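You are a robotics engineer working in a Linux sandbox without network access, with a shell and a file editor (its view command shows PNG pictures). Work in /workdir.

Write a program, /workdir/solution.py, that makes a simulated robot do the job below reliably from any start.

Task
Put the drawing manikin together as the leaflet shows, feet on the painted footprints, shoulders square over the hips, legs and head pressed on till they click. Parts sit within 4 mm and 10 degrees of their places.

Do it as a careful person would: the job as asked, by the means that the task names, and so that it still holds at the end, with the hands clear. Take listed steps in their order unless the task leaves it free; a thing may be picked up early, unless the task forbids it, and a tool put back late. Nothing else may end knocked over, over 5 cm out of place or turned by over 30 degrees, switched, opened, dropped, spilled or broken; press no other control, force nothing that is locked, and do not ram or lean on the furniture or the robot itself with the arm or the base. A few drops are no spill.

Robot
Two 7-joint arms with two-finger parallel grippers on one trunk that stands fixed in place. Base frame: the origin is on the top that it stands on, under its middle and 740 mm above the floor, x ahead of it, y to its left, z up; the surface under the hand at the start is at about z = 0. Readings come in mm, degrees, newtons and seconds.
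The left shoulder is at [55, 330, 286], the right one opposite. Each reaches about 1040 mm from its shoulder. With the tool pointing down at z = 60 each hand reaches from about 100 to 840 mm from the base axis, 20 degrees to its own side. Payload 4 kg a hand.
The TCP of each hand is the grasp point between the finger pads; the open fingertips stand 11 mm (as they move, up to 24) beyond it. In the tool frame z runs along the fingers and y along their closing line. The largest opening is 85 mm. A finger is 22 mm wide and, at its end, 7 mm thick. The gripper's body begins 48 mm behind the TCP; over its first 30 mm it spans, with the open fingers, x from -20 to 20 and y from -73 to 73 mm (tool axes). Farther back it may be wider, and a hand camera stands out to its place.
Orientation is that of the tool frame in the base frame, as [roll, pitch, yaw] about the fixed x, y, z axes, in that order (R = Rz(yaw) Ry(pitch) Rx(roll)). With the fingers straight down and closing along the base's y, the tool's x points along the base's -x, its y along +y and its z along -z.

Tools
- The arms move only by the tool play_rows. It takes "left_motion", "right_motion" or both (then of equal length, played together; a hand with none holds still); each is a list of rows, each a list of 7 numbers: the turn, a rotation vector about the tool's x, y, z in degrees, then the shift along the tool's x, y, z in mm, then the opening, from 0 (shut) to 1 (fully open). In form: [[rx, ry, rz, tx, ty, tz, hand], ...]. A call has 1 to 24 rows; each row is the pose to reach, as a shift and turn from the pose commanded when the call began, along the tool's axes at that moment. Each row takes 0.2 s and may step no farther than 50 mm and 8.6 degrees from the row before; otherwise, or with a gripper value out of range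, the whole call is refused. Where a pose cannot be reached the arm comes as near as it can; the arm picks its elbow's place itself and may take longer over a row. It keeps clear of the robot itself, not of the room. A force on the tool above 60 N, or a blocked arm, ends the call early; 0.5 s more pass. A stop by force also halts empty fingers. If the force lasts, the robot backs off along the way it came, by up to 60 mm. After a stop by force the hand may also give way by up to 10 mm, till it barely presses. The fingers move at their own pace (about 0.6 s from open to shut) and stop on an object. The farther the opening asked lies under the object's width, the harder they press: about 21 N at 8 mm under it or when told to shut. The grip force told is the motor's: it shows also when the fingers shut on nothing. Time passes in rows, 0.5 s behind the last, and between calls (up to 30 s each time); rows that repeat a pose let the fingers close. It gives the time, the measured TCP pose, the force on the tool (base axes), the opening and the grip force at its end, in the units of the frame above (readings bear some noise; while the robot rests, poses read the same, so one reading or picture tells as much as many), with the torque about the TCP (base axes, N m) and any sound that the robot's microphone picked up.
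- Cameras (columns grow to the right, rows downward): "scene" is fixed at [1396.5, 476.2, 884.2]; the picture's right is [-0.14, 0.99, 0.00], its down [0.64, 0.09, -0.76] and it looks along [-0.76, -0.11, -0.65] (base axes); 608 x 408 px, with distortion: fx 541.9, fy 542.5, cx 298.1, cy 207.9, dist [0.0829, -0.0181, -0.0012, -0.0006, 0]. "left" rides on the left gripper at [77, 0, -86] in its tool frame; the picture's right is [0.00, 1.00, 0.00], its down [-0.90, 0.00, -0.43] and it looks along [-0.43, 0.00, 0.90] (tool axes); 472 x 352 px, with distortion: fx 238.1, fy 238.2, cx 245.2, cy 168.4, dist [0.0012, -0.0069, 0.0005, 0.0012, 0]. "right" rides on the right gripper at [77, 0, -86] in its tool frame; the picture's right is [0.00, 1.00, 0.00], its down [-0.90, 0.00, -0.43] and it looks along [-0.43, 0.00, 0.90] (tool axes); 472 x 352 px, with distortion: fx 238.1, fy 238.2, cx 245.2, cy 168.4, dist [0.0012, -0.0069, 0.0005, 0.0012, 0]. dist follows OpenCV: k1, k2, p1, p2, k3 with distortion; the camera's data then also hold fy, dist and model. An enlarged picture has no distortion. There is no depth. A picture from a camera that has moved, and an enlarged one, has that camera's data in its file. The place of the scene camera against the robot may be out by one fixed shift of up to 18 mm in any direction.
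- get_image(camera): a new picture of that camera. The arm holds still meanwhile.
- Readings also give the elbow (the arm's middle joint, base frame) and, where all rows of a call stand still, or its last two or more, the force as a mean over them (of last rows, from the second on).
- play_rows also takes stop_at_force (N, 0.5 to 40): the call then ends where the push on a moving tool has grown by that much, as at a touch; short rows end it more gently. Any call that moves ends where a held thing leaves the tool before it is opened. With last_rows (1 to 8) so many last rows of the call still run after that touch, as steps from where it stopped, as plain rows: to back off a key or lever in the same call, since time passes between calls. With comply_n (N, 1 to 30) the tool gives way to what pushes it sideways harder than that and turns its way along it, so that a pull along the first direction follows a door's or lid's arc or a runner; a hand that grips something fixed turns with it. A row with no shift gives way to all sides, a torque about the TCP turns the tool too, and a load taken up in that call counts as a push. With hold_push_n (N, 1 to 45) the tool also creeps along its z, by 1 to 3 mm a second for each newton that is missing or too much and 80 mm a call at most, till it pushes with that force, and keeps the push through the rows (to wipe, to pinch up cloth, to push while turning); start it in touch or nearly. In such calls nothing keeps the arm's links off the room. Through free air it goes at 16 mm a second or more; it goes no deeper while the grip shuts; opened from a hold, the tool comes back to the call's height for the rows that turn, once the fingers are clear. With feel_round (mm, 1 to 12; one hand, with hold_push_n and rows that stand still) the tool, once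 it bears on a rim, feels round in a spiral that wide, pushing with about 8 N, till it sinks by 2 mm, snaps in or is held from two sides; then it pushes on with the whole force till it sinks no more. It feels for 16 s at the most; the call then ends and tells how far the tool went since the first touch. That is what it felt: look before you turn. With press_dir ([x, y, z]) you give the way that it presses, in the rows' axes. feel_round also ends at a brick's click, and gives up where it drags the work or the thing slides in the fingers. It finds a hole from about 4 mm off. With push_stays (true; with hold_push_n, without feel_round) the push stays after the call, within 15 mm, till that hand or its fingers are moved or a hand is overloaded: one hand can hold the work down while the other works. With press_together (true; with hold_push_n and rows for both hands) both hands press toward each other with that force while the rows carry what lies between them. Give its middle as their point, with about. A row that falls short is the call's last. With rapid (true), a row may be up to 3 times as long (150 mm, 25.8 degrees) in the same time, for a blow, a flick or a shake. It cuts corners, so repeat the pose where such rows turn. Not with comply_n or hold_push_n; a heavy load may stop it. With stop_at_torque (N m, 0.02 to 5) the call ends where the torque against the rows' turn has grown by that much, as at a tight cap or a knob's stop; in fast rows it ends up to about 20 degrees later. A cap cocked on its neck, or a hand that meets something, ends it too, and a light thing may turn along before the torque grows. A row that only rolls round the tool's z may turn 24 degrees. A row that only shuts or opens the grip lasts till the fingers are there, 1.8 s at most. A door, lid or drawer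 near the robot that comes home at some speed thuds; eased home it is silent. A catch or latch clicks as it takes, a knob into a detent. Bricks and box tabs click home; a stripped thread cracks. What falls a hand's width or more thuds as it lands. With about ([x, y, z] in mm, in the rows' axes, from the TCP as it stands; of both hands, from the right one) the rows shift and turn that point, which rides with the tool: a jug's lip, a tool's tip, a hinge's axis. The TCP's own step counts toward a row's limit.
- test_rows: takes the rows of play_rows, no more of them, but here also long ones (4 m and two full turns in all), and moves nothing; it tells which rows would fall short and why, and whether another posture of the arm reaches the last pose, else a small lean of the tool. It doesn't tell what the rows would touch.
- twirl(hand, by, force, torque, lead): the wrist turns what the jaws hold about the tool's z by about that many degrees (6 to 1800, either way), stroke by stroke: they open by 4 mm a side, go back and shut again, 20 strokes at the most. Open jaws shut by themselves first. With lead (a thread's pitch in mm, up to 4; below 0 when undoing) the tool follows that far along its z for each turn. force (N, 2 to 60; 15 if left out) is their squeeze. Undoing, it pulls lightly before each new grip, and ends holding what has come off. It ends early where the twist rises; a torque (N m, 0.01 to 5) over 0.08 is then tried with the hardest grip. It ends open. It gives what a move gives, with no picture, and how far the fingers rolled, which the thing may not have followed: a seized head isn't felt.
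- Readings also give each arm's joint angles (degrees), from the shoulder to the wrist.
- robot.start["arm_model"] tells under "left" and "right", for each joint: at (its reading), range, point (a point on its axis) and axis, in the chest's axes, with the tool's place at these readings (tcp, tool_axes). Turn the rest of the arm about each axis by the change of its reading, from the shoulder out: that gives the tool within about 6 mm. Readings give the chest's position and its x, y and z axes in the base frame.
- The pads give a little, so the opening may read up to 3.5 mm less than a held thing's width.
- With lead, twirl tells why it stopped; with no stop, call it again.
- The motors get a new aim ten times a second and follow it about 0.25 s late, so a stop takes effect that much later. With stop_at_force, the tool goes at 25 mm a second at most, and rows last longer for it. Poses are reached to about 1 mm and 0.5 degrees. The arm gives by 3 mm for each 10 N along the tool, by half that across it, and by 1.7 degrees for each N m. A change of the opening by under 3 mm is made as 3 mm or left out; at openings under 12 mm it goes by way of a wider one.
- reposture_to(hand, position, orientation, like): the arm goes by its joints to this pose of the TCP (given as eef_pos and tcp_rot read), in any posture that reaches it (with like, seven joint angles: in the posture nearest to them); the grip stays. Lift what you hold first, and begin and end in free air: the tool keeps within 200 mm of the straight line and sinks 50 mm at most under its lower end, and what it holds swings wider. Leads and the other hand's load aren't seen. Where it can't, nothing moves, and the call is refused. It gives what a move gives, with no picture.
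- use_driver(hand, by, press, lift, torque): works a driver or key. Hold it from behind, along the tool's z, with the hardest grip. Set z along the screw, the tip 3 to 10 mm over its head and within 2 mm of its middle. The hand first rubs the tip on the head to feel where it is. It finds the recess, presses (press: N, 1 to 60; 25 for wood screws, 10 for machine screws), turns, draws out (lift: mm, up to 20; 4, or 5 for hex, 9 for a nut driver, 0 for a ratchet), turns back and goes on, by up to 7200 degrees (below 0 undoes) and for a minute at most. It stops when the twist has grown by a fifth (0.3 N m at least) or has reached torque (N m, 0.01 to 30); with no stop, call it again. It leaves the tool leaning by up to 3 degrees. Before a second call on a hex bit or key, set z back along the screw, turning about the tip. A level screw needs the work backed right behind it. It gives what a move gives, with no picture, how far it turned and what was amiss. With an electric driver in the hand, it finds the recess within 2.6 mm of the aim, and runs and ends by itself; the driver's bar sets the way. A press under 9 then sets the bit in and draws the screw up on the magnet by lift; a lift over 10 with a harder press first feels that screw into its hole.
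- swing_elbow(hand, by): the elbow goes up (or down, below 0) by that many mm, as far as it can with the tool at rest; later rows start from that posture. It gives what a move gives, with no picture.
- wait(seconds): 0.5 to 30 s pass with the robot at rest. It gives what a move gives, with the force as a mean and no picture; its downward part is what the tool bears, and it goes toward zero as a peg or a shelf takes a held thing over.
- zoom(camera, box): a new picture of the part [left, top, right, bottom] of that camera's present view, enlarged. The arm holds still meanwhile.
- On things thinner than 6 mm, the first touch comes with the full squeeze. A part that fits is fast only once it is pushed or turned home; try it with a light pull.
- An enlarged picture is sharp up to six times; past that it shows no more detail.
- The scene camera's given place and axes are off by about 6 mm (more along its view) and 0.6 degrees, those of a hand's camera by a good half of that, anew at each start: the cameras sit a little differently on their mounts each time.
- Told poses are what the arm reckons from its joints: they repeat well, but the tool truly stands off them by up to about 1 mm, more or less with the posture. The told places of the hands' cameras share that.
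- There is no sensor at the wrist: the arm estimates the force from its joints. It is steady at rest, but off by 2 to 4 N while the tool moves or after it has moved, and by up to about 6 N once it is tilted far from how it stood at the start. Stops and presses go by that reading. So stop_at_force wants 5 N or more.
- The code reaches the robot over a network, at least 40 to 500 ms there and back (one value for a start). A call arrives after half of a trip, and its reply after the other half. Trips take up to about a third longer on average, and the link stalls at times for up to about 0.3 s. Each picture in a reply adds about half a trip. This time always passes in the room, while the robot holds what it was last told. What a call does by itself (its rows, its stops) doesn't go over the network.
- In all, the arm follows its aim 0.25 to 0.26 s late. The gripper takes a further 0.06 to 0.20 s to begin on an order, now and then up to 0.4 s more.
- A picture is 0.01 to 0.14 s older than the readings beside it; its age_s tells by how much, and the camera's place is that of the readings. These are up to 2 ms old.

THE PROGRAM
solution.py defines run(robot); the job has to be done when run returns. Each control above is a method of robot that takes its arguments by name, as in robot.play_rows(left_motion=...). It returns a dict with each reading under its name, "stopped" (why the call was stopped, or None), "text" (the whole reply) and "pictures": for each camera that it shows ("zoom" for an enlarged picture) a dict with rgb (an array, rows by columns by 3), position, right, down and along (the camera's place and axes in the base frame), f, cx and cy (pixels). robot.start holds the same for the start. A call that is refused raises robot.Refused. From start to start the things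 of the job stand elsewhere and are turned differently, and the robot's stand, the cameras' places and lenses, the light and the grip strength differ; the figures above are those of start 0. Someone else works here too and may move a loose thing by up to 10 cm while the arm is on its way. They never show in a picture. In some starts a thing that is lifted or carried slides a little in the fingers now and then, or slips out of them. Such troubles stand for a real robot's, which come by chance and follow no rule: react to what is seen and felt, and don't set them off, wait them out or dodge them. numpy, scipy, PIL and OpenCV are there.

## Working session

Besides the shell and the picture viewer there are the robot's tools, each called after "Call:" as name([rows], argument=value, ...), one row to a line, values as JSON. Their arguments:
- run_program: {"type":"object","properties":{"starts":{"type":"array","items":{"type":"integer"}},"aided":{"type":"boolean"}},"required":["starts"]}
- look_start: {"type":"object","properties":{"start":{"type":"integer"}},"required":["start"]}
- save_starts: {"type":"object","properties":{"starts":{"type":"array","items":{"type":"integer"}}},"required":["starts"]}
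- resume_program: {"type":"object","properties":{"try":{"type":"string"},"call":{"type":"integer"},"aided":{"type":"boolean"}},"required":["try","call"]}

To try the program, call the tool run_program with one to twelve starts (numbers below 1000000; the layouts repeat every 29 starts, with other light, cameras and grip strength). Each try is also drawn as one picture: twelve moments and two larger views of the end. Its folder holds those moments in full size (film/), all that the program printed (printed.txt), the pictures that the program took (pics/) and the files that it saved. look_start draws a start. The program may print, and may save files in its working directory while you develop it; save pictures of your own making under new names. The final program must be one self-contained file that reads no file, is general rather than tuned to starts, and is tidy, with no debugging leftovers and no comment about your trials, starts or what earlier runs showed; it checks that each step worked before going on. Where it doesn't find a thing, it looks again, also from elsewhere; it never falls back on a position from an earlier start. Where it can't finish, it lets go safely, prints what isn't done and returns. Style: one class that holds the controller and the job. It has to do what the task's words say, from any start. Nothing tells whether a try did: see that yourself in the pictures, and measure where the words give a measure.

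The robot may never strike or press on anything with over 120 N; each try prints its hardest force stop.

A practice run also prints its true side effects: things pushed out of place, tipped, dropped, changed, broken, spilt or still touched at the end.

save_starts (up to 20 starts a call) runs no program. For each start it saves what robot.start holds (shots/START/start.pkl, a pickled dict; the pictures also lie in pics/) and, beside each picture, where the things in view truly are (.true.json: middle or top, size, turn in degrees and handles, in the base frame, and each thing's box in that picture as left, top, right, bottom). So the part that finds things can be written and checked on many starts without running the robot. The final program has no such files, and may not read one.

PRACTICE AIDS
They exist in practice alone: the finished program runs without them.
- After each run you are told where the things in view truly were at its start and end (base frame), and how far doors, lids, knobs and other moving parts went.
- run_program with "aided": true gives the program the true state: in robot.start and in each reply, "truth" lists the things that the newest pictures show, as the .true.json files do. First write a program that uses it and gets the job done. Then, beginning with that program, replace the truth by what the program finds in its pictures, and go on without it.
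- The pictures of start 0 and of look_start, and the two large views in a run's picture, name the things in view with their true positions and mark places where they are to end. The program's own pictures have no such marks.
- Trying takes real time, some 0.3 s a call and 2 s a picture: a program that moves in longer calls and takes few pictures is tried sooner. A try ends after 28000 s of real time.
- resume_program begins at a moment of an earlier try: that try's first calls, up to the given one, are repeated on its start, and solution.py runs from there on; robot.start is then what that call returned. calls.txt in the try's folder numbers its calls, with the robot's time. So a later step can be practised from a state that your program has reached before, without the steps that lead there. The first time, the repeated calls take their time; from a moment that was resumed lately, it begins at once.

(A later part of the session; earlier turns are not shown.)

```bash
cd /workdir && cat src/50_job.py
```

```text
    # ------------------------------------------------------------ where a part may go

    def support(self, kind):
        """The parts of the figure that show where the seats of a kind are."""
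        return [t for t in self.figure if t.kind in PARTS[kind].rests_on]

    def seat_pose(self, kind, seat):
        carrier = self.support(kind)[0]
        return carrier.place @ inverse(carrier.seat) @ seat

    def free_seats(self, kind):
        return [seat for seat in PARTS[kind].seats if not any(t.seat is seat for t in self.figure)]

    def seat_goals(self, kind):
        """The poses in which the next part of a kind may be left on the figure."""
        goals = []
        for seat in self.free_seats(kind):
            place = self.seat_pose(kind, seat)
            aside = 12 * unit((place @ inverse(seat))[:2, :2] @ seat[:2, 3])
            goals += [SimpleNamespace(place=place @ shift(z=drop) @ same, seat=seat, entry=PARTS[kind].entry - drop,
                                      aside=aside, drawback=8 * drop)
                      for drop in PARTS[kind].drops for same in symmetries(kind)]
        return goals

    def resting_goals(self, thing):
        """Poses in which a part may be set down on the board, upright if it can stand, to be taken anew."""
        body, hand = SHAPES[thing.kind], self.near
        grid = apply(self.board, [(x, y, 10) for x in range(-300, 301, 20) for y in range(-100, 101, 20)])
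        blocks = [b for t in self.loose + self.figure if t is not thing for b in body_blocks(SHAPES[t.kind], t.place)]
        room = gaps(grid[:, None] + 10 * UP, np.zeros(1), blocks + self.robot_blocks(hand), 110).min(1)
        merit = room - 0.15 * np.abs(np.linalg.norm((grid - self.arms[hand].shoulder)[:, :2], axis=1) - 460)
        axes = pose(axes=thing.rest[:3, :3])
        rests = [(axes, 150)] + [(np.eye(4), 0)] * (thing.kind != "arm")
        goals = []
        for _ in range(4):
            i = merit.argmax()
            for rest, drawback in rests:
                points, centre = apply(rest, body.points), apply(rest, body.centre)
                if np.linalg.norm((points - centre)[:, :2], axis=1).max() + 8 < room[i]:
                    goals += [SimpleNamespace(
                        place=pose(grid[i]) @ turn("z", yaw) @ shift(*-centre[:2], -points[:, 2].min()) @ rest, seat=None,
                        entry=2, aside=(0, 0), drawback=drawback + (110 - merit[i]) / 2) for yaw in range(0, 360, 30)]
            merit[np.linalg.norm(grid - grid[i], axis=1) < 110] = -1e3
        return goals

    # ------------------------------------------------------------ choosing a grip

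    @staticmethod
    def pick_stops(grip):
        """The tool's poses before, at and after taking a part."""
        return [grip @ shift(z=-70), grip, shift(z=35) @ grip]

    @staticmethod
    def put_stops(goal, hold):
        """The tool's poses before, just above, at and after setting a part down."""
        tool = goal.place @ inverse(hold)
        above = shift(z=goal.entry + 4) @ tool
        return [shift(*goal.aside, 22) @ above, above, tool, tool @ shift(z=-55)]

    def usable_grips(self, thing, blocks):
        """The grips of a part for which the hand has room."""
        grips, own = grips_of(thing), body_blocks(SHAPES[thing.kind], thing.place)
        picks = np.array([thing.place @ grip.tool for grip in grips]).reshape(-1, 4, 4)
        usable, widths = within_reach(self.arms[self.near], picks), np.array([grip.width for grip in grips])
        for width in set(widths[usable]):
            some = usable & (widths == width)
            usable[some] = ((hand_gap(picks[some], jaws(width, PICK_PLAY), blocks) > 1.2)
                            & (hand_gap(picks[some], hand_spheres(width + PICK_PLAY), own) > 1))
        return [grip for grip, good in zip(grips, usable) if good]

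    def misgivings(self, tools):
        """A cost for tool poses that are like those of failed attempts."""
        return sum(60 * ((np.linalg.norm(tools[..., :3, 3] - aim[:3, 3], axis=-1) < 25) & (turning(tools, aim) < 25))
                   for aim in self.failed_aims)

    def pairings(self, thing, goals, blocks):
        """Grips and goals at which the hand has room, with their costs, cheapest first."""
        grips = self.usable_grips(thing, blocks)
        if not grips or not goals:
            return
        tools, widths = np.array([grip.tool for grip in grips]), np.array([grip.width for grip in grips])
        picks, puts = thing.place @ tools, np.array([goal.place for goal in goals])[None] @ tools[:, None]
        costs = np.array([grip.drawback for grip in grips]) + tilt(picks) + turning(self.tool(self.near), picks) / 10
        costs = costs[:, None] + 1.3 * tilt(puts) + turning(picks[:, None], puts) / 10 + [goal.drawback for goal in goals]
        costs += self.misgivings(picks[:, None]) + self.misgivings(puts)
        order = np.argsort(costs, None)
        order = order[((tilt(puts) < 93) & within_reach(self.arms[self.near], puts)).ravel()[order]]
        for first in range(0, min(len(order), 60000), 1500):
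            i, j = np.unravel_index(order[first:first + 1500], costs.shape)
            free = np.zeros(len(i), bool)
            for width in set(widths[i]):
                some = widths[i] == width
                free[some] = hand_gap(puts[i[some], j[some]], jaws(width, PUT_PLAY), blocks) > 0.8
            yield from ((costs[a, b], grips[a], goals[b]) for a, b in zip(i[free], j[free]))

    def entries(self, stops, blocks, spheres):
        """The postures at the first of some poses from which rows lead through the rest."""
        hand = self.near
        joints = postures(self.arms[hand], stops[0]) if hand_gap(np.array(stops), spheres, blocks).min() > 0.3 else []
        return joints[self.path_test(hand, stops, blocks, spheres)(joints)] if len(joints) else []

    def choose_grip(self, thing, goals):
        """The grip that serves best to take a part to one of some goals, or None."""
        blocks, now, known = self.obstacles(self.near, but=thing), self.joints(self.near)[None] * JOINT_COSTS, {}

        def weighted_entries(stops, spheres):
            key = np.round(stops[1], 1).tobytes()
            if key not in known:
                known[key] = np.reshape(self.entries(stops, blocks, spheres), (-1, 7)) * JOINT_COSTS
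            return known[key]

        best, tried = None, 0
        for cost, grip, goal in self.pairings(thing, goals, blocks):
            if len(known) > 900 or (best is not None and (cost >= best.cost or tried > 60)):
                break
            first = weighted_entries(self.pick_stops(thing.place @ grip.tool), jaws(grip.width, PICK_PLAY))
            then = len(first) and weighted_entries(self.put_stops(goal, inverse(grip.tool)), jaws(grip.width, PUT_PLAY))
            if len(first) and len(then):
                cost += (cdist(first, now, "chebyshev") + cdist(first, then, "chebyshev")).min()
                cost += 40 / min(len(first), len(then))
                tried += 1
                if best is None or cost < best.cost:
                    best = changed(grip, cost=cost)
        return best

    def choose_goal(self, goals):
        """The goal to which the held part can best be taken, or None."""
        hand, best, least = self.near, None, np.inf
        blocks, spheres = self.obstacles(hand), jaws(self.width(hand), PUT_PLAY)
        for goal in goals:
            stops = self.put_stops(goal, self.held.hold)
            cost = 1.3 * tilt(stops[0]) + goal.drawback + self.misgivings(stops[2])
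            joints = self.entries(stops, blocks, spheres) if cost < least and tilt(stops[0]) < 105 else []
            if len(joints):
                cost += np.abs((joints - self.joints(hand)) * JOINT_COSTS).max(1).min() + 40 / len(joints)
                if cost < least:
                    best, least = goal, cost
        return best

    def choose_part(self, things):
        """One of some like parts with a grip for it: for its seat if there is one, else for setting it down anew.

        A part that lies goes first, while the figure leaves more room for a slanted hand."""
        for thing in things:
            thing.rest = thing.place
        things = sorted(things, key=lambda thing: is_upright(thing.kind, thing.place))
        for goals_of in (lambda thing: self.seat_goals(thing.kind), self.resting_goals):
            for thing in things:
                grip = self.choose_grip(thing, goals_of(thing))
                if grip is not None:
                    return thing, grip
        raise RuntimeError(f"the hand has no room to take the {things[0].kind}")

    # ------------------------------------------------------------ taking a part

    def confirm(self, views, thing):
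        """Sets a resting thing's place right from views of it."""
        pivot = pose(apply(thing.place, SHAPES[thing.kind].centre))
        upright = abs(thing.place[2, 2]) > 0.99 and thing.kind != "arm"
        doubt = (2.3, 2.3, 0.8, 0.2, 0.2, 5) if upright else (2.3, 2.3, 1.2, 3, 3, 4)
        moved, share = self.measure(views, [thing], pivot, doubt, 5)
        if share < (0.3 if is_hanging(thing) else 0.42):
            self.forget(thing)
            self.last_seen = [thing.place[:3, 3]]
            raise RuntimeError(f"the {thing.kind} is not where it was")
        thing.place = moved @ thing.place

    def way_in(self, thing, grip):
        """The stops for taking a part, and the test that a posture at the first one has to pass."""
        stops = self.pick_stops(thing.place @ grip.tool)
        self.aim = stops[1]
        return stops, self.path_test(self.near, stops, self.obstacles(self.near, but=thing), jaws(grip.width, PICK_PLAY))

    def close_on(self, thing, grip, views):
        """Brings the fingers round a part, after one more look at it, and shuts them."""
        hand, opening = self.near, grip.width + PICK_PLAY
        stops, passable = self.way_in(thing, grip)
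        if not self.visit(hand, stops[:1], lambda _: passable, opening):
            raise RuntimeError(f"the hand can't get at the {thing.kind}")
        self.confirm(views + [self.look_at(hand, [thing], 10)], thing)
        stops = self.pick_stops(thing.place @ grip.tool)
        path = between(self.tool(hand), stops[1] @ shift(z=-55), step=5)
        self.play(hand, path + between(path[-1], stops[1], step=5), stop_at_force=9)
        if apart(self.tool(hand), stops[1])[0] > 3:
            self.line(hand, stops[0], step=20)
            raise RuntimeError(f"the hand met something on its way to the {thing.kind}")
        self.set_grip(hand, 0)
        if not -5 < self.width(hand) - grip.width < 2.5:
            self.set_grip(hand, opening)
            self.line(hand, stops[0], step=20)
            raise RuntimeError(f"the fingers missed the {thing.kind}")

    def take(self, things):
        """Takes one of some like parts and lifts it."""
        hand = self.near
        thing, grip = self.choose_part(things)
        stops, passable = self.way_in(thing, grip)
        self.stand_off(hand, stops[0], joined([thing]).points, passable, grip.width + PICK_PLAY)
        self.scan(hand, thing)
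        if not any(t is thing for t in self.loose):
            self.last_seen = [thing.place[:3, 3]]
            raise RuntimeError(f"the {thing.kind} is not where it was")
        view = self.look_at(hand, [thing], 10)
        self.confirm([view], thing)
        thing, grip = self.choose_part([thing])
        self.close_on(thing, grip, [view])
        hold = inverse(self.tool(hand)) @ thing.place
        thing.hand, thing.site, thing.hold = hand, grip.site, shift(y=-(hold @ grip.site)[1, 3]) @ hold
        self.forget(thing)
        self.held = thing
        self.line(hand, shift(z=35) @ self.tool(hand), step=8)

    def measure_hold(self, view):
        """Sets right how the held part sits in the fingers. Round parts may slide there, but hardly swing."""
        thing, tool = self.held, self.tool(self.near)
        pivot, swing = pose((thing.place @ thing.site)[:3, 3], tool[:3, :3]), 4 if PARTS[thing.kind].spins <= 2 else 0.7
        little, much = (3, 0.4, 1, 1, swing, 3), (5, 0.4, 4, 2, 3 * swing, 8)
        best, most = None, 0.36
        for doubt, reach in ((little, 1.5), (little, 3), (much, 3)):
            moved, share = self.measure([view], [thing], pivot, doubt, reach) if most < 0.72 else (None, 0)
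            if share > most + 0.08:
                best, most = moved, share
        if best is None:
            raise RuntimeError(f"can't tell how the {thing.kind} sits in the fingers")
        thing.place = best @ thing.place
        thing.hold = inverse(tool) @ thing.place

    # ------------------------------------------------------------ putting a part down

    def seat_points(self, kind, seat):
        """The points of the figure that show best where a seat is."""
        points = joined(self.support(kind)).points
        return points[points[:, 2] > self.seat_pose(kind, seat)[2, 3] - 40]

    def move_figure(self, first, moved):
        """Notes a motion of a part of the figure, and of all that has been put on since."""
        for thing in self.figure[[t is first for t in self.figure].index(True):]:
            thing.place = moved @ thing.place

    def measure_seat(self, views, kind, seat):
        """Sets the figure's place right from views of the parts that carry a seat. Tells by what motion.

        All views together give the height; the last one, from where the hand is now, has the last word."""
        support, before, seen = self.support(kind), self.seat_pose(kind, seat), False
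        for some, doubt in [(views, (3, 3, 0.7, 0.3, 0.3, 3)), (views[-1:], (0.7, 0.7, 0.2, 0.1, 0.1, 1))][:len(views)]:
            moved, share = self.measure(some, support, self.seat_pose(kind, seat), doubt)
            if share > 0.45:
                self.move_figure(support[0], moved)
                seen = True
        if not seen:
            raise RuntimeError(f"the seat of the {kind} is not where it was")
        return self.seat_pose(kind, seat) @ inverse(before)

    def way_down(self, goal):
        """The stops for setting the held part down, and the test that a posture at the first one has to pass."""
        hand, stops = self.near, self.put_stops(goal, self.held.hold)
        self.aim = stops[2]
        return stops, self.path_test(hand, stops, self.obstacles(hand), jaws(self.width(hand), PUT_PLAY))

    def bring_over(self, goal):
        """Carries the held part to just over its seat, measuring both from two sides."""
        hand, thing, views = self.near, self.held, []
        stops, passable = self.way_down(goal)
        self.stand_off(hand, stops[0], self.seat_points(thing.kind, goal.seat), passable)
        for there in (False, True):
            stops, passable = self.way_down(goal)
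            if there and not self.visit(hand, stops[:1], lambda _: passable):
                raise RuntimeError(f"the {thing.kind} can't be brought to its place")
            self.measure_hold(self.look_at(hand, [thing], 10))
            views.append(self.look(hand, self.seat_points(thing.kind, goal.seat), 10))
            goal.place = self.measure_seat(views, thing.kind, goal.seat) @ goal.place

    def press(self, force, path, **options):
        """Presses straight down while the tool follows a path."""
        self.play(self.near, path, hold_push_n=force, press_dir=(-self.tool(self.near)[2, :3]).tolist(), **options)

    def work_down(self, base, height):
        """Feels round with a gripped part that has stuck, and rocks it about its base, till the tool is at a height."""
        hand, base = self.near, apply(inverse(self.tool(self.near)), base)
        if self.tool(hand)[2, 3] > height:
            self.press(11, [self.tool(hand)] * 2, feel_round=4)
        if self.tool(hand)[2, 3] > height:
            self.press(11, [self.tool(hand) @ pose(base) @ turn("y", angle) @ pose(-base)
                            for angle in 6 * np.sin(np.radians(np.arange(0, 361, 20)))])

    def insert(self, goal):
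        """Lowers the held part onto its seat, feeling for the way in if it has to, and presses it on if it clicks."""
        hand, thing, clicks = self.near, self.held, self.clicks
        stops, snug = self.put_stops(goal, thing.hold), PARTS[thing.kind].clicks
        self.play(hand, between(self.tool(hand), stops[1], step=5) + [stops[1]], stop_at_force=8)
        self.line(hand, shift(z=-1) @ stops[2], step=2, stop_at_force=7)
        self.work_down(thing.place[:3, 3], stops[2][2, 3] + (goal.entry - 2.5 if snug else 3))
        if self.tool(hand)[2, 3] > stops[2][2, 3] + goal.entry - (2.5 if snug else 4.5):
            self.line(hand, stops[0], step=10)
            raise RuntimeError(f"the {thing.kind} doesn't go onto its seat")
        for force in (22, 26, 32):
            if snug and self.clicks == clicks and self.tool(hand)[2, 3] > stops[2][2, 3] - 4:
                self.press(force, [self.tool(hand)] * 5)
        thing.clicked, thing.pressed = self.clicks > clicks, False

    def let_go(self):
        """Opens the fingers a little and draws them back."""
        hand, self.held = self.near, None
        self.set_grip(hand, self.width(hand) + PUT_PLAY + 1)
        self.line(hand, self.tool(hand) @ shift(z=-55), step=15)

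    def seat(self, goal):
        """Puts the held part on the figure."""
        thing = self.held
        self.bring_over(goal)
        self.insert(goal)
        thing.seat, thing.place = goal.seat, self.seat_pose(thing.kind, goal.seat)
        self.figure.append(thing)
        self.unchecked = thing
        self.let_go()

    def set_down(self):
        """Sets the held part down on a free spot of the board."""
        hand, thing = self.near, self.held
        goal = self.choose_goal(self.resting_goals(thing))
        if goal is not None:
            stops, passable = self.way_down(goal)
            if self.visit(hand, stops[:1], lambda _: passable):
                self.line(hand, shift(z=-3) @ stops[2], step=3, stop_at_force=6)
                thing.place = goal.place
                self.loose.append(thing)
                self.let_go()
                return
        raise RuntimeError(f"there is no place to set the {thing.kind} down")
```

```bash
cd /workdir && cat src/60_main.py src/40_look.py
```

```text
    # ------------------------------------------------------------ checking the figure

    def inspect(self, thing):
        """Measures how a part sits on the figure. Tells how far it is above its seat, or None if it isn't seen."""
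        points = np.vstack([self.seat_points(thing.kind, thing.seat), joined([thing]).points])
        view = self.look(self.near, points, 10)
        try:
            self.measure_seat([view], thing.kind, thing.seat)
        except RuntimeError:
            return None
        seat = self.seat_pose(thing.kind, thing.seat)
        off, most = None, 0.35
        for rise in np.linspace(0, PARTS[thing.kind].entry, 2 + (PARTS[thing.kind].entry > 15)):
            thing.place = seat @ shift(z=rise)
            moved, share = self.measure([view], [thing], thing.place, (0.4, 0.4, 4, 2, 2, 5), grow=0.3)
            if share > most + 0.05:
                off, most = inverse(seat) @ moved @ thing.place, share
            if most > 0.6:
                break
        thing.place = seat
        if off is None:
            return None
        if PARTS[thing.kind].spins <= 2:
            thing.place = seat @ turn("z", heading(off))
        return off[2, 3]

    def inspect_all_round(self, thing):
        """As inspect, but from other sides too if need be."""
        rise, seat = self.inspect(thing), self.seat_pose(thing.kind, thing.seat)
        for x, y in CIRCLE[::11] * 50:
            if rise is None and self.face(self.near, apply(seat, (x, y, 0)), 240):
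                rise = self.inspect(thing)
        return rise

    def twist(self, thing):
        """By how much a part of the figure is turned against the one that carries it."""
        return wrap(heading(inverse(self.seat_pose(thing.kind, thing.seat)) @ thing.place), 180)

    def press_home(self, thing):
        """Presses on the top of a part with the shut fingers."""
        hand = self.near
        top = apply(thing.place, (0, 0, SHAPES[thing.kind].points[:, 2].max())) + fingertip(0) * UP
        blocks, spheres = self.obstacles(hand, but=thing), hand_spheres(0)
        goals = [pose(top + 22 * UP) @ turn("z", yaw) @ turn("x", 180) @ shift(y=3) for yaw in range(0, 360, 30)]
        if not self.visit_nearest(hand, goals, lambda goal: self.path_test(hand, [goal, goal @ shift(z=25)], blocks, spheres), 0):
            raise RuntimeError(f"the hand can't get at the top of the {thing.kind}")
        above, clicks = self.tool(hand), self.clicks
        self.line(hand, above @ shift(z=25), step=3, stop_at_force=7)
        self.press(32, [self.tool(hand)] * 8)
        self.line(hand, above @ shift(z=-15), step=15)
        thing.clicked, thing.pressed = self.clicks > clicks, True

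    def adjust(self, thing, rise):
        """Grips a part of the figure, and turns and pushes it to where it belongs."""
        hand, seat = self.near, self.seat_pose(thing.kind, thing.seat)
        thing.place = shift(z=max(rise, 0)) @ thing.place
        grip = self.choose_grip(thing, [SimpleNamespace(place=seat, entry=rise, aside=(0, 0), drawback=0)])
        if grip is None:
            raise RuntimeError(f"the hand has no room to set the {thing.kind} right")
        self.close_on(thing, grip, [])
        moved = pose(thing.place[:3, 3]) @ turn("z", -self.twist(thing)) @ pose(-thing.place[:3, 3])
        self.play(hand, between(self.tool(hand), moved @ self.tool(hand), step_angle=3))
        self.move_figure(thing, moved)
        self.work_down(thing.place[:3, 3], self.tool(hand)[2, 3] - rise + 2)
        thing.place = seat
        self.let_go()

    def check(self, thing):
        """Makes sure that the part put on last sits right, and the chest with it."""
        for _ in range(4):
            rise = self.inspect_all_round(thing)
            if rise is None:
                self.search([thing.kind])
                if self.has_found([thing.kind]):
                    self.figure, self.unchecked = self.figure[:-1], None
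                    raise RuntimeError(f"the {thing.kind} has fallen off")
                print(f"The {thing.kind} doesn't show clearly on its seat, but it went on and lies nowhere else.")
                rise = 0.0
            askew = [t for t in self.figure[1:] if (t is thing or t.kind == "chest") and abs(self.twist(t)) > 5.5]
            if askew:
                self.adjust(askew[0], 0)
            elif PARTS[thing.kind].clicks and not thing.clicked and (rise > 3 or not thing.pressed):
                self.press_home(thing)
            elif rise > 3 and not thing.clicked:
                self.adjust(thing, rise)
            else:
                self.unchecked = None
                return
        raise RuntimeError(f"the {thing.kind} doesn't sit right")

    def has_dropped_on(self, kind):
        """Whether a part that was lost sits on its seat; if so, it counts as put on."""
        for seat in self.free_seats(kind):
            thing = SimpleNamespace(kind=kind, seat=seat, place=self.seat_pose(kind, seat), clicked=False, pressed=False)
            self.figure.append(thing)
            if self.inspect(thing) is not None:
                self.unchecked = thing
                return True
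            self.figure.pop()
        return False

    # ------------------------------------------------------------ the job

    def loose_parts(self, kind):
        """The loose parts of a kind; doubtful ones only where there are no others."""
        things = [t for t in self.loose if t.kind == kind]
        return [t for t in things if t.merit > SURE] or things

    def has_found(self, kinds):
        """Whether all loose parts of some kinds have been seen beyond doubt."""
        found = [t.kind for t in self.loose if t.kind in kinds and t.merit > SURE]
        return all(found.count(kind) >= self.sought().count(kind) for kind in kinds)

    def search(self, kinds):
        """Looks from one place after another till all parts of some kinds are found."""
        end = np.sign(apply(inverse(self.board), self.arms[self.near].shoulder)[0])
        spots = [spot * (1, 1, 0) for spot in self.last_seen] + list(apply(self.board, STATIONS * (end, 1, 1)))
        self.last_seen = []
        for spot in spots:
            if not self.has_found(kinds) and self.face(self.near, spot, 400):
                self.scan(self.near)

    def survey(self):
        """Finds the board and the parts, and moves the farther arm out of the way."""
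        self.find_workplace()
        self.scan(self.far)
        shoulder = self.arms[self.far].shoulder
        rests = [shift(400, shoulder[1] + y, 330) @ turn("z", yaw) @ turn("x", 180)
                 for y in (0, -50, 50) for yaw in (90, 180, 270)]
        self.visit_nearest(self.far, rests)
        self.set_grip(self.near, 20)
        if not any(self.face(self.near, spot, 400) for spot in apply(self.board, STATIONS)):
            raise RuntimeError("the arm finds no way to the board")
        self.calibrate(self.near)
        self.locate_board(self.near)
        self.scan(self.near)
        self.search(PARTS)

    def fetch(self, kind):
        """Finds and takes the next part of a kind, unless it turns out to be on its seat."""
        if not self.has_found([kind]):
            seat = self.seat_pose(kind, self.free_seats(kind)[0])
            if self.face(self.near, seat[:3, 3], 240) and self.has_dropped_on(kind):
                return
            self.search([kind])
        if not self.loose_parts(kind):
            raise RuntimeError(f"no {kind} is to be found")
        self.take(self.loose_parts(kind))
        self.held.attempts = 0

    def step(self):
        """Does what comes next."""
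        if self.unchecked is not None:
            self.check(self.unchecked)
        elif self.held is None:
            self.fetch(self.missing()[0])
        else:
            self.held.attempts += 1
            goal = self.choose_goal(self.seat_goals(self.held.kind)) if self.held.attempts <= 3 else None
            if goal is None:
                self.set_down()
            else:
                self.seat(goal)

    def assemble(self):
        """Takes step after step, and tries again what fails, for as long as the figure keeps growing."""
        most, idle = 0, 0
        while self.missing() or self.unchecked is not None:
            idle += 1
            if len(self.figure) > most:
                most, idle, self.failed_aims = len(self.figure), 0, []
            if self.wedged:
                raise RuntimeError("the arm is caught on something")
            if idle > 20:
                raise RuntimeError("too many attempts have failed")
            try:
                self.step()
            except RuntimeError as trouble:
                print(f"Trying again: {trouble}.")
                self.failed_aims.append(self.aim)

    def withdraw(self):
        """Lets go of what is still held and takes the hand away from the figure."""
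        hand = self.near
        if self.held is not None:
            try:
                self.set_down()
            except RuntimeError:
                self.line(hand, shift(z=-self.tool(hand)[2, 3]) @ self.tool(hand), step=5, stop_at_force=6)
                self.let_go()
        self.visit_nearest(hand, [self.figure[0].place @ shift(x, y, 330) @ turn("z", yaw) @ turn("x", 180)
                                  for x, y in CIRCLE[::4] * 170 for yaw in range(0, 360, 45)])

    def build(self):
        try:
            self.survey()
            self.assemble()
            print("The manikin is put together.")
        except RuntimeError as trouble:
            undone = [f"the {t.kind} set right" for t in [self.unchecked] if t] + [f"{kind} put on" for kind in self.missing()]
            print(f"Giving up: {trouble}. Not done: {', '.join(undone)}.")
        if self.overviews and not self.wedged:
            self.withdraw()


def run(robot):
    ManikinBuilder(robot).build()

    # ------------------------------------------------------------ looking

    def look(self, hand, points=None, margin=0.0):
        """A view from a hand's camera, enlarged to some points with so many mm round them."""
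        whole = self.robot.start["pictures"][hand]
        size = np.array(whole["rgb"].shape[1::-1], float)
        low, high = np.zeros(2), size
        if points is not None:
            local = apply(inverse(self.tool(hand) @ self.mount[hand]), np.reshape(points, (-1, 3)))
            scale = whole["f"] / np.maximum(local[:, 2:], 30)
            pixels = local[:, :2] * scale + (whole["cx"], whole["cy"])
            low = np.clip((pixels - margin * scale).min(0), 0, size - 30)
            high = np.clip((pixels + margin * scale).max(0), low + 30, size)
        picture = self.call("zoom", camera=hand, box=[*low.tolist(), *high.tolist()])["pictures"]["zoom"]
        view = read_view(picture, self.tool(hand) @ self.mount[hand])
        view.hiders = [(shape(self.width(h)), self.tool(h), 1.5) for h in HANDS for shape in (finger_pads, finger_links)]
        view.load = [] if self.held is None else [(SHAPES[self.held.kind], self.held.place, 1.5)]
        return view

    def preview(self, hand, tool):
        """A view that tells what a hand's camera would see from a tool pose, past the fingers and what they hold."""
        view = read_view(self.robot.start["pictures"][hand], tool @ self.mount[hand])
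        if self.held is not None:
            view.hiders = [(shape(self.width(hand)), tool, 1.5) for shape in (finger_pads, finger_links)]
            view.hiders.append((SHAPES[self.held.kind], tool @ self.held.hold, 1.5))
        return view

    def look_at(self, hand, things, margin):
        return self.look(hand, joined(things).points, margin)

    def amid(self, views, things, grow=1.5):
        """The views, with all else that is known to be there, grown by so much, hiding these things."""
        others = [(SHAPES[t.kind], t.place, 6.0 if t.kind == "leaflet" else grow) for t in self.loose + self.figure
                  if t.kind != "stud" and not any(t is s for s in things)]
        carried = any(t is self.held for t in things)
        return [changed(view, hiders=view.hiders + others + ([] if carried else view.load)) for view in views]

    def measure(self, views, things, pivot, doubt, reach=4.0, enough=0.8, grow=1.5):
        """The motion that brings things from where they are thought to be to where the views show them.

        Also tells the share of their outline that agrees with the views then."""
        return best_fit(self.amid(views, things, grow), joined(things), pivot, doubt, reach, enough)

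    def calibrate(self, hand):
        """Finds where the hand's camera sits, from the finger pads that it sees."""
        width, tool = self.width(hand), self.tool(hand)
        views = [self.look(hand, apply(tool, (0, side * (width / 2 + 5), fingertip(width) - 15)), 30) for side in (-1, 1)]
        views = [changed(view, camera=CAMERA_MOUNT, hiders=[(finger_links(width), np.eye(4), 1.0)]) for view in views]
        pads = finger_pads(width)
        for start in [shift(x, y) for x in (-4, 0, 4) for y in (-4, 0, 4)]:
            place = fit(views, pads, CAMERA_MOUNT, (4, 4, 4, 0.01, 0.01, 0.01), 5, start)
            share = np.mean([agreement([view], pads, place) for view in views])
            if share > self.mount_share[hand]:
                self.mount[hand], self.mount_share[hand] = inverse(place) @ CAMERA_MOUNT, share

    def face(self, hand, target, distance):
        """Brings a hand's camera to where it sees a point from above. Tells whether it got there."""
        aim = apply(CAMERA_MOUNT, (0, -0.1 * distance, distance))
        goals = [pose(target) @ turn("z", yaw) @ turn("y", 180 + lean) @ pose(-aim)
                 for yaw in range(0, 360, 30) for lean in (0, -18, 18)]
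        return self.visit_nearest(hand, goals, opening=MAX_OPENING)

    # ------------------------------------------------------------ finding the parts

    def ground(self, points):
        """The height of table, board or plinth under some points."""
        on_board = (np.abs(apply(inverse(self.board), points)[..., :2]) < (380, 150)).all(-1)
        on_plinth = np.linalg.norm((points - self.figure[0].place[:3, 3])[..., :2], axis=-1) < 60
        return np.where(on_plinth, 30.0, 10.0 * on_board)

    def wood_in(self, hand, view):
        """The maps of the wood in a view that no known thing accounts for."""
        fixtures = [(SHAPES[t.kind], t.place, 3.0) for t in self.figure + self.loose if t.kind in ("plinth", "rack")]
        view = self.amid([changed(view, hiders=view.hiders + fixtures)], [])[0]
        return wood_maps(view, self.board, self.grey[hand])

    def refine(self, view, small, maps, guess, enough=0.0):
        """A part fitted to a view from a guess, with the merit of that fit; most parts are to be found upright."""
        body, place = SHAPES[guess.kind], guess.place
        standing = abs(place[2, 2]) > 0.999
        if standing:
            place = shift(z=self.ground(place[:3, 3]) - apply(place, body.points)[:, 2].min()) @ place
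        thing, pivot = SimpleNamespace(kind=guess.kind, place=place), pose(apply(place, body.centre))
        doubt = (2.3, 2.3, 0.8, *[0.2 if standing else 5] * 2, 5)
        moved, thing.share = self.measure([view], [thing], pivot, doubt, enough=enough)
        thing.place = moved @ place
        _, covered, size = slide(small, maps, body, thing.place, 0)
        seen = ((silhouette(small, body, thing.place) % 3 > 0) & maps.any(2)).sum()
        thing.upright = thing.kind == "stud" or is_upright(thing.kind, thing.place)
        thing.merit = min(covered / max(maps.sum(2).clip(0).sum(), 1), 1) + thing.share + 0.1 * thing.upright
        thing.sound = thing.share > 0.75 or (thing.share > 0.4 and covered > 0.5 * seen and seen > 0.3 * size)
        return thing

    def likely_poses(self, kind, spot):
        """The ways in which a part may rest at a spot, each with its centre over the origin."""
        poses, body = list(rest_poses(kind)), SHAPES[kind]
        local = apply(inverse(self.board), spot)[:2]
        beyond = np.abs(local) - (380, 150)
        if abs(beyond.max()) < 30 and kind not in ("leg", "arm"):
            outward = self.board[:3, :2] @ (np.sign(local) * (beyond == beyond.max()))
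            for angle in (18, 34):
                lean = pose(axes=Rotation.from_rotvec(angle * np.cross(UP, outward), degrees=True).as_matrix())
                leaning = [lean @ rest for rest in rest_poses(kind) if is_upright(kind, rest)]
                poses += [shift(*-apply(p, body.centre)[:2], -apply(p, body.points)[:, 2].min()) @ p for p in leaning]
        return poses

    def guesses(self, small, maps, patch):
        """The kinds and poses of the missing parts whose outlines cover a patch of wood best."""
        found, reach = [], int(np.sqrt(patch.mask.sum())) + 8
        for kind in [kind for kind in PARTS if kind in self.sought()]:
            for rest in self.likely_poses(kind, patch.middle):
                height = apply(rest, SHAPES[kind].centre)[2]
                floor = self.ground(on_level(small, patch.pixel, height + 10))
                place = pose(on_level(small, patch.pixel, height + floor) - height * UP) @ rest
                place, covered, _ = slide(small, maps, SHAPES[kind], place, reach)
                found.append((covered * (1.1 if is_upright(kind, place) else 1), kind, place))
        found.sort(key=lambda entry: -entry[0])
        best = []
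        for covered, kind, place in found[:150]:
            if len(best) < 9 and covered > 0.6 * found[0][0] and all(
                    kind != other or difference(kind, place, pose_) > (17 if kind != "leg" else 32) for other, pose_ in best):
                best.append((kind, place))
        for kind, place in best:
            body = SHAPES[kind]
            for step in (5, 2):
                pivot = pose(apply(place, body.centre))
                turns = [pivot @ turn("z", yaw) @ inverse(pivot) @ place for yaw in (0, -step, step)]
                place = max((slide(small, maps, body, each, 6) for each in turns), key=lambda slid: slid[1])[0]
            yield SimpleNamespace(kind=kind, place=self.let_down(small, body, place))
            if np.ptp(self.ground(apply(place, body.points))) > 0 and kind in ("leg", "arm"):
                yield SimpleNamespace(kind=kind, place=settled(body, place, self.ground))

    def let_down(self, view, body, place):
        """A body's pose, moved along the line of sight till it touches the ground."""
        for _ in range(3):
            points, centre = apply(place, body.points), apply(place, body.centre)
            height = centre[2] - 0.9 * (points[:, 2] - self.ground(points)).min()
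            place = pose(on_level(view, project(view, centre)[0], height) - centre) @ place
        return place

    def identify(self, hand, view, spot, presumed=None):
        """What a view shows at a spot, where some known part may be presumed.

        Tells the part, or None, and whether there is any wood at all."""
        small = shrunk(view, min(1.2 * project(view, spot)[1] / view.f, 1.0))
        maps, pixel = self.wood_in(hand, small), project(small, spot)[0]
        patch = min(wood_patches(small, maps), default=None,
                    key=lambda patch: cdist([pixel[::-1]], np.argwhere(patch.mask)).min())
        guesses = [presumed] if presumed else []
        if patch is not None:
            maps = np.where(cv2.dilate(patch.mask.astype(np.uint8), disc(3))[..., None], maps, np.minimum(maps, 0))
            if patch.area < 90:
                guesses.append(SimpleNamespace(kind="stud", place=pose(on_level(small, patch.pixel, 15) - 5 * UP)))
        found = [self.refine(view, small, maps, guess, 0.7) for guess in guesses]
        if patch is not None and patch.area > 60 and not any(t.upright and t.merit > 1.62 for t in found):
            found += [self.refine(view, small, maps, guess) for guess in self.guesses(small, maps, patch)]
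            found.sort(key=lambda thing: -thing.merit)
            found += [self.refine(view, small, maps, thing, 0.75) for thing in found[:2]]
        return max((thing for thing in found if thing.sound), key=lambda thing: thing.merit, default=None), patch is not None

    def missing(self):
        """The kinds of the parts that the figure still lacks, in their order."""
        left = list(ORDER)
        for thing in self.figure[1:]:
            left.remove(thing.kind)
        return left

    def sought(self):
        """The kinds of the parts that may be lying about."""
        return self.missing() + ([self.unchecked.kind] if self.unchecked else [])

    def forget(self, thing):
        self.loose = [t for t in self.loose if t is not thing]

    def recheck(self, hand, thing, strict):
        """Looks whether a known part is still where it was. Unless strict, a poor view doesn't overrule a good one."""
        self.forget(thing)
        points = apply(thing.place, SHAPES[thing.kind].points)
        found, wood = self.identify(hand, self.look(hand, points, 22), points.mean(0), thing)
        if wood and not strict and (found is None or found.merit < min(thing.merit, SURE)):
            found = thing
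        elif found is not None and found.kind == thing.kind:
            place = min((found.place @ same for same in symmetries(thing.kind)), key=lambda p: turning(p, thing.place))
            thing.place, thing.merit, found = place, found.merit, thing
        self.loose += [found] if found else []

    def check_rack(self, hand, whole):
        """Looks for arms in those slots of the rack in which none is known."""
        for slot in RACK_SLOTS:
            arm = SimpleNamespace(kind="arm", place=self.board @ slot)
            vacant = all(apart(t.place, arm.place)[0] > 15 for t in self.loose)
            if vacant and in_sight(whole, joined([arm]).points).all():
                moved, share = self.measure([self.look_at(hand, [arm], 15)], [arm], arm.place, (2.3, 2.3, 1, 2, 2, 3))
                if share > 0.4:
                    self.loose.append(changed(arm, place=moved @ arm.place, merit=2))

    def take_grey(self, hand, whole):
        """Notes the tint that the grey board has in a hand's camera."""
        bare = board_top(whole, self.board) & uncovered(self.amid([whole], [])[0]) & (whole.image.max(2) < 245)
        if bare.sum() > 6000:
            self.grey[hand] = np.median(tints(whole.image[bare]), 0)

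    def scan(self, hand, target=None):
        """Brings what is known of the parts in a hand's sight up to date, or of those round one part only."""
        whole = self.look(hand)
        if target is None and len(self.overviews) < 7:
            self.overviews.append(whole)
            self.find_leaflet()
        self.take_grey(hand, whole)
        if target is None and not self.has_found(["arm"]):
            self.check_rack(hand, whole)

        def wanted(point):
            return target is None or np.linalg.norm((point - target.place[:3, 3])[:2]) < 150

        for thing in [t for t in self.loose if t.kind in PARTS and not is_hanging(t) and wanted(t.place[:3, 3])]:
            if thing is target or in_sight(self.amid([whole], [thing])[0], joined([thing]).points).mean() > 0.9:
                self.recheck(hand, thing, thing is target)
        tried = []
        for _ in range(20):
            patches = [patch for patch in wood_patches(whole, self.wood_in(hand, whole))
                       if wanted(patch.middle) and patch.area > (0 if target else 60)
                       and not any((mask & patch.mask).sum() > 0.7 * (mask | patch.mask).sum() for mask in tried)]
            if not patches:
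                break
            tried.append(patches[0].mask)
            found, _ = self.identify(hand, self.look(hand, patches[0].corners, 25), patches[0].middle)
            self.loose += [found] if found else []

    # ------------------------------------------------------------ the workplace

    def fixtures(self):
        """The things that go with the board."""
        return self.figure + [t for t in self.loose if t.kind == "rack" or is_hanging(t)]

    def place_board(self, board):
        for thing in self.fixtures():
            thing.place = board @ inverse(self.board) @ thing.place
        self.board = board

    def locate_board(self, hand):
        """Sets the board's place right from a hand's camera. Tells whether the board shows there."""
        whole = self.look(hand)
        board, share = best_stand([whole], board_pairs(8), self.board, (50, 50, 7), (5, 5, 1))
        if share < 0.2:
            return False
        self.place_board(board)
        views = [whole] + [self.look_at(hand, [t], 20) for t in self.fixtures()
                           if t.kind not in PARTS and in_sight(whole, joined([t]).points).mean() > 0.5]
        things = [SimpleNamespace(kind="board", place=board)] + self.fixtures()
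        moved, _ = self.measure(views, things, board, (3, 3, 0.5, 0.05, 0.05, 1), 8, 0.0)
        self.place_board(level(moved @ board))
        return True

    def look_at_scene(self):
        height, width = self.robot.start["pictures"]["scene"]["rgb"].shape[:2]
        picture = self.call("zoom", camera="scene", box=[0, 0, width, height])["pictures"]["zoom"]
        axes = np.column_stack([picture[name] for name in ("right", "down", "along")])
        return read_view(picture, squared(pose(picture["position"], axes)))

    def find_workplace(self):
        """Finds the board, roughly from where the cameras are and then closely with the hand that is farther off."""
        scene, views = self.look_at_scene(), [self.look(hand) for hand in HANDS]
        rough, _ = best_stand([shrunk(view, 0.5) for view in [scene] + views], board_pairs(20), shift(440),
                              (440, 800, 180), (20, 20, 4))
        rough, _ = best_stand([scene], board_pairs(8), rough, (40, 40, 6), (5, 5, 1))
        self.place_board(rough)
        self.near, self.far = sorted(HANDS, key=lambda hand: np.linalg.norm(self.arms[hand].shoulder - rough[:3, 3]))
        end = np.sign(apply(inverse(rough), self.arms[self.far].shoulder)[0])
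        for x in (170, 260, 80):
            if self.face(self.far, apply(rough, (end * x, 0, 10)), 400):
                self.calibrate(self.far)
                if self.locate_board(self.far):
                    scene.camera = self.board @ inverse(rough) @ scene.camera
                    self.overviews = [scene] + views
                    return
        raise RuntimeError("the work board is not to be seen")

    def find_leaflet(self):
        """Finds the leaflet behind the board in all the wide views taken so far."""
        place, _ = best_stand(self.overviews, leaflet_pairs(10), self.board @ shift(y=230), (300, 70, 21), (10, 10, 3))
        place, _ = best_stand(self.overviews, leaflet_pairs(5), place, (12, 12, 3), (3, 3, 1))
        self.loose = [t for t in self.loose if t.kind != "leaflet"] + [SimpleNamespace(kind="leaflet", place=place)]
```

```bash
cd /workdir && cat /tmp/t8.py; cat /tmp/t6.py; cat dev/blind.py; cat dev/exp.py; cat /tmp/f.sh; bash /tmp/f.sh < /tmp/b1.txt | tail -20; ls /tmp/stuck*
```

```text
import sys;sys.path.insert(0,'/workdir/dev')
from blind import *
rng=np.random.default_rng(0)
for k in (1,2):
    b,F=stuck(k);h=b.near;t=b.loose_parts('neck')[0];blocks=b.obstacles(h,but=t);print('--',k,len(grips_of(t)),len(b.usable_grips(t,blocks)))
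    G=grips_of(t);P=np.array([t.place@g.tool for g in G]);sp=jaws(15,PICK_PLAY)
    R=gaps(carry(P,sp[:,:3]),sp[:,3],blocks,8);
    for i in np.argsort(-R.min(1))[:6]: print(R[i].min().round(1),R[i].argmin(),np.sort(R[i])[1].round(1),np.argsort(R[i])[1],(inverse(b.board)@P[i])[:3,1:].T.round(2).tolist(),len(b.entries(b.pick_stops(P[i]),blocks,sp)))
import sys;sys.path.insert(0,'/workdir/dev')
from blind import *
class Dbg(Blind):
    def ramps(s,hand,goals,*a):
        r,k=super().ramps(hand,goals,*a);print('\n  feasible',[(apply(inverse(s.board),g[:3,3]),round(float(tilt(g)))) for g in goals],'rises',len(r),'sinks',len(k))
        for x in sorted(k,key=lambda x:x.drawback)[:4]: print('     sink',x.joints.round(),len(x.rows),round(x.drawback))
        print('     rise',r[-1].joints.round());return r,k
    def find_detour(s,hand,rises,sinks,*a):
        w=super().find_detour(hand,rises,sinks,*a);print('   detour',len(rises),len(sinks),w and [q.round() for q in w[1]]);return w
for k in eval(sys.argv[1]):
    b,F=stuck(k);b.__class__=Dbg;print('--',k,b.joints(b.near).round())
    try: b.step();print('OK')
    except RuntimeError as e: print(e)
"""planner regression: the job on the fake robot, without vision"""
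from fake import *
class Blind(Logged):
    quiet=True
    def look(s,*a,**k): return None
    def calibrate(s,h): pass
    def find_workplace(s):
        F=s.robot;s.place_board(F.board);s.overviews=[0];s.near,s.far=HANDS if F.board[1,3]>0 else HANDS[::-1]
        s.loose=[changed(t,merit=2) for t in F.things if t.kind not in('board','plinth')]
        assert s.face(s.far,apply(s.board,(np.sign(apply(inverse(s.board),s.arms[s.far].shoulder)[0])*170,0,10)),400)
    def scan(s,hand,target=None):
        if target is None and s.figure[1:]+s.failed_aims: s.loose=[changed(t,merit=2) for t in s.robot.things if t.kind not in('board','plinth') and not(t.kind in PARTS and s.robot.seat_of(t))]
    def search(s,kinds):
        if getattr(s,'tour',0):
            end=np.sign(apply(inverse(s.board),s.arms[s.near].shoulder)[0]);print('TOUR',[int(s.face(s.near,p,400)) for p in apply(s.board,STATIONS*(end,1,1))]);s.tour=0
        s.scan(s.near)
    def measure(s,*a,**k): return np.eye(4),1.
    def locate_board(s,h): return True
    def step(s):
        if len(s.failed_aims)>=int(os.environ.get('NF',3)): raise KeyError
        super().step()
    def has_dropped_on(s,k): return False
    def choose_grip(s,thing,goals):
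        g=ManikinBuilder.choose_grip(s,thing,goals)
        if g is None or (g.cost>90 and not s.__dict__.get('dup')==(thing.kind,len(s.figure))): s.dup=(thing.kind,len(s.figure));print('grip',thing.kind,g and (round(g.cost),round(float(tilt(thing.place@g.tool)))),end='; ')
        return g
    def plan_travel(s,*a):
        t0=time.time();w=super().plan_travel(*a);dt=time.time()-t0
        if w is None or dt>8: print('plan',sys._getframe(2).f_code.co_name,s.missing()[:1],w and len(w[1]),round(dt),end='; ')
        return w
if __name__=='__main__':
    opt=dict(a.split('=') for a in sys.argv[2:])
    for k in eval(sys.argv[1]):
        print('--',k,end=' ');F=Fake(k,opt.get('slip','').split(','),[a for a in opt.get('lying','').split(',') if a],int(opt.get('seed',0)))
        b=Blind(F);b.tour=int(opt.get('tour',0));t0=time.time()
        try: b.build()
        except KeyError: pickle.dump((F,{a:c for a,c in vars(b).items()}),open(f'/tmp/stuck{k}.pkl','wb'));print('STUCK',b.missing()[0],end=' ')
        print('END',F.r['clock'],'cpu',round(time.time()-t0),'rep',F.repost,'seated',sum(bool(F.seat_of(t)) for t in F.things if t.kind in PARTS),flush=True)

def stuck(k):
    F,d=pickle.load(open(f'/tmp/stuck{k}.pkl','rb'));b=Blind(F);vars(b).update(d);b.robot=F;b.failed_aims=[]
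    for t in b.figure[1:]: t.seat=min(PARTS[t.kind].seats,key=lambda s:np.abs(s-t.seat).sum())
    return b,F
"""truth-aided development subclass with logging"""
import pickle,time,glob,sys,traceback
for f in sorted(glob.glob('/workdir/src/*.py')): 
    pass
SRC=''.join(open(f).read() for f in sorted(glob.glob('/workdir/src/*.py')))
open('/tmp/built_%d.py'%__import__('os').getpid(),'w').write(SRC)
exec(compile(SRC,'/tmp/built_%d.py'%__import__('os').getpid(),'exec'))
np.set_printoptions(precision=1,suppress=True,linewidth=170)
def down(p,yaw,tilt=0): return pose(p)@turn('z',yaw)@turn('y',tilt)@turn('x',180)
def kind_of(t): return t['name'].split()[-1]
def true_pose(t):
    k=kind_of(t);P=pose([*t['centre'][:2],t['foot_top_z'][0]])@turn('z',t['yaw'])
    if k=='leg': P=P@shift(0,9.9,0)
    if k=='arm': P=pose([*t['centre'][:2],135.3])@turn('z',t['yaw'])@shift(-11.4,0,0)@turn('y',3)
    if k=='leaflet': P=P@shift(0,-96.5,0)
    return P
class Logged(ManikinBuilder):
    quiet=False
    def __init__(s,robot):
        super().__init__(robot);s.log=[];s.t0=time.time()
    def call(s,name,**k):
        r=super().call(name,**k)
        if name=='zoom': s.pic=dict(r['pictures']['zoom']);s.pic['truth']=r.get('truth');return r
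        h=k.get('hand') or ('left' if 'left_motion' in k else 'right')
        if 'clock' in r and not s.quiet:
            opt={a:b for a,b in k.items() if not a.endswith('motion') and a not in('hand','position','orientation','like','press_dir')}
            print(f"{r['clock']:6.1f}",name[:4],h[0],len(k.get(h+'_motion',[])),opt or '',s.tool(h)[:3,3],'q',np.round(s.joints(h)).astype(int),'F',np.array(r[h+'_contact_force']),'w',s.width(h),r.get(h+'_gripper_force'),[l for l in r['text'].split('\n') if not l.startswith(('left_','right_','chest','clock')) and 'joints allow' not in l] or '')
        return r
    def look(s,hand,*a,**k):
        v=super().look(hand,*a,**k);p=s.pic
        p.update(tag=sys._getframe(1).f_code.co_name,hand=hand,tool={h:s.tool(h) for h in HANDS},joints={h:s.joints(h) for h in HANDS},width={h:s.width(h) for h in HANDS},mount=s.mount[hand],grey=s.grey.get(hand),board=s.board,
                 things=[(t.kind,t.place.copy(),w) for w,l in(('loose',s.loose),('figure',s.figure),('held',[s.held] if s.held else [])) for t in l],clock=s.readings['clock'])
        s.log.append(p);return v
    def measure(s,views,things,pivot,doubt,*a,**k):
        m,share=super().measure(views,things,pivot,doubt,*a,**k);d=inverse(pivot)@m@pivot
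        if not s.quiet and sys._getframe(1).f_code.co_name!='refine': print('       fit',sys._getframe(1).f_code.co_name,len(s.log)-1,[t.kind for t in things],d[:3,3],Rotation.from_matrix(d[:3,:3]).as_rotvec(degrees=True),round(share,2))
        return m,share
    def identify(s,hand,view,spot,known=None):
        t0=time.time();t,wood=super().identify(hand,view,spot,known);presumed=[known] if known else [];s.log[-1].update(spot=spot,presumed=[(p.kind,p.place.copy()) for p in presumed],missing=s.sought(),found=t and (t.kind,t.place.copy(),t.merit))
        print('       identify',len(s.log)-1,apply(inverse(s.board),spot).round(),[p.kind for p in presumed],'->',t and (t.kind,apply(inverse(s.board)@t.place,SHAPES[t.kind].centre),t.place[2,:3].round(2).tolist(),round(float(t.merit),2)),round(time.time()-t0,1));return t,wood
    def choose_grip(s,thing,goals):
        t0=time.time();g=super().choose_grip(thing,goals)
        print('===== grip',thing.kind,len(goals),g and ('cost',round(g.cost),'width',g.width,'at',g.tool[:3,3],'z',g.tool[:3,2],'y',g.tool[:3,1],'tilt',round(float(tilt(thing.place@g.tool)))),round(time.time()-t0,1));return g
    def report(s):
        print('BOARD',s.board[:2,3],round(heading(s.board),1),'mounts',[((s.mount[h]-CAMERA_MOUNT)[:3,3],round(float(s.mount_share[h]),2)) for h in HANDS])
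        for t in s.loose:
            P=SHAPES[t.kind].points;print('LOOSE',t.kind,apply(t.place,(P.min(0)+P.max(0))/2),'yaw',round(heading(t.place)),'tilt',round(float(np.degrees(np.arccos(np.clip(t.place[2,2],-1,1))))))
    def save(s): pickle.dump(s.log,open('log.pkl','wb'))
class X(Logged):
    def from_truth(s):
        T=s.robot.start['truth'];b=[t for t in T if kind_of(t)=='board'][0];s.board=pose([*b['centre'][:2],0])@turn('z',b['yaw'])
        s.loose=[SimpleNamespace(kind=kind_of(t),place=true_pose(t)) for t in T if kind_of(t) not in('board','plinth')]
        s.loose.append(SimpleNamespace(kind='rack',place=s.board@shift(250,80,10)))
        s.figure=[SimpleNamespace(kind='plinth',place=s.board@shift(0,30,10))]
        s.near,s.far=HANDS if s.board[1,3]>0 else HANDS[::-1]
grep -vE "^FAKE seated" | sed -E 's/FAKE seated.*//; s/The manikin is put together.//' | tr '\n' ' ' | sed 's/-- /\n/g' | cut -c1-330; echo

1  grip arm (95, 12);  grip arm (98, 18);  grip neck None; grip neck None; Trying again: the hand has no room to take the neck. grip neck None; grip neck None; Trying again: the hand has no room to take the neck. grip neck None; grip neck None; Trying again: the hand has no room to take the neck. STUCK neck END 277.3 cpu 81 rep 
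2 grip leg (280, 60);  grip arm (100, 12);  grip neck None; grip neck None; Trying again: the hand has no room to take the neck. grip neck None; grip neck None; Trying again: the hand has no room to take the neck. grip neck None; grip neck None; Trying again: the hand has no room to take the neck. STUCK neck END 276.4 cpu 45 rep
11 grip leg None;  grip leg None; plan stand_off ['leg'] None 8; Trying again: the arm finds no way there. grip leg None; plan stand_off ['leg'] None 8; Trying again: the arm finds no way there. grip leg None; plan stand_off ['leg'] None 8; Trying again: the arm finds no way there. STUCK leg END 42.8 cpu 32 rep 0 seated 1 
12 grip leg None;  grip leg None; grip leg None; FAKE set down leg [-121.7  -35.1   18.9] [ 0. -1.  0.] grip leg None; grip leg None; FAKE set down leg [ 221.6 -100.4   10. ] [ 0. -0.  1.] grip hips (151, 33);  grip arm (103, 3);  plan stand_off ['neck'] 3 10; plan stand_off ['neck'] 2 9;  grip head (207, 60); plan stand_off ['h
25 grip leg (239, 44);  grip arm (103, 3);  grip head (217, 60);   END 374.2 cpu 67 rep 41 seated 9 
26  grip arm (109, 3); plan stand_off ['arm'] None 6; Trying again: the arm finds no way there. plan close_on ['arm'] None 5; Trying again: the hand can't get at the arm. grip arm (105, 18); plan close_on ['arm'] None 8; Trying again: the hand can't get at the arm. plan stand_off ['arm'] None 7; Trying again: the arm finds no wa
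4 plan stand_off ['leg'] None 9; Trying again: the arm finds no way there. plan stand_off ['leg'] None 10; Trying again: the arm finds no way there. plan stand_off ['leg'] None 13; Trying again: the arm finds no way there. STUCK leg END 30.2 cpu 41 rep 5 seated 0 
0  grip hips (127, 30);  grip arm (117, 3);   END 301.0 cpu 49 rep 23 seated 9 
3  grip hips (105, 15);  grip ball (137, 0);  grip arm (101, 12);  grip neck (128, 0);   END 396.2 cpu 76 rep 48 seated 9 
5  grip arm (103, 3);   END 289.3 cpu 51 rep 18 seated 9 
6  grip neck (96, 15);   END 259.1 cpu 53 rep 9 seated 9 
7 grip leg (113, 0);  grip arm (99, 12);   END 279.0 cpu 40 rep 15 seated 9 
8  grip hips (113, 0);  grip ball (136, 14);  grip arm (105, 3);  grip neck (232, 30);   END 321.6 cpu 58 rep 29 seated 9 
9  grip head (111, 30);   END 277.1 cpu 45 rep 13 seated 9 

/tmp/stuck1.pkl
/tmp/stuck10.pkl
/tmp/stuck11.pkl
/tmp/stuck12.pkl
/tmp/stuck13.pkl
/tmp/stuck14.pkl
/tmp/stuck15.pkl
/tmp/stuck17.pkl
/tmp/stuck18.pkl
/tmp/stuck2.pkl
/tmp/stuck20.pkl
/tmp/stuck21.pkl
/tmp/stuck22.pkl
/tmp/stuck23.pkl
/tmp/stuck24.pkl
/tmp/stuck25.pkl
/tmp/stuck26.pkl
/tmp/stuck27.pkl
/tmp/stuck28.pkl
/tmp/stuck4.pkl
/tmp/stuck5.pkl
/tmp/stuck6.pkl
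/tmp/stuck7.pkl
/tmp/stuck8.pkl
```

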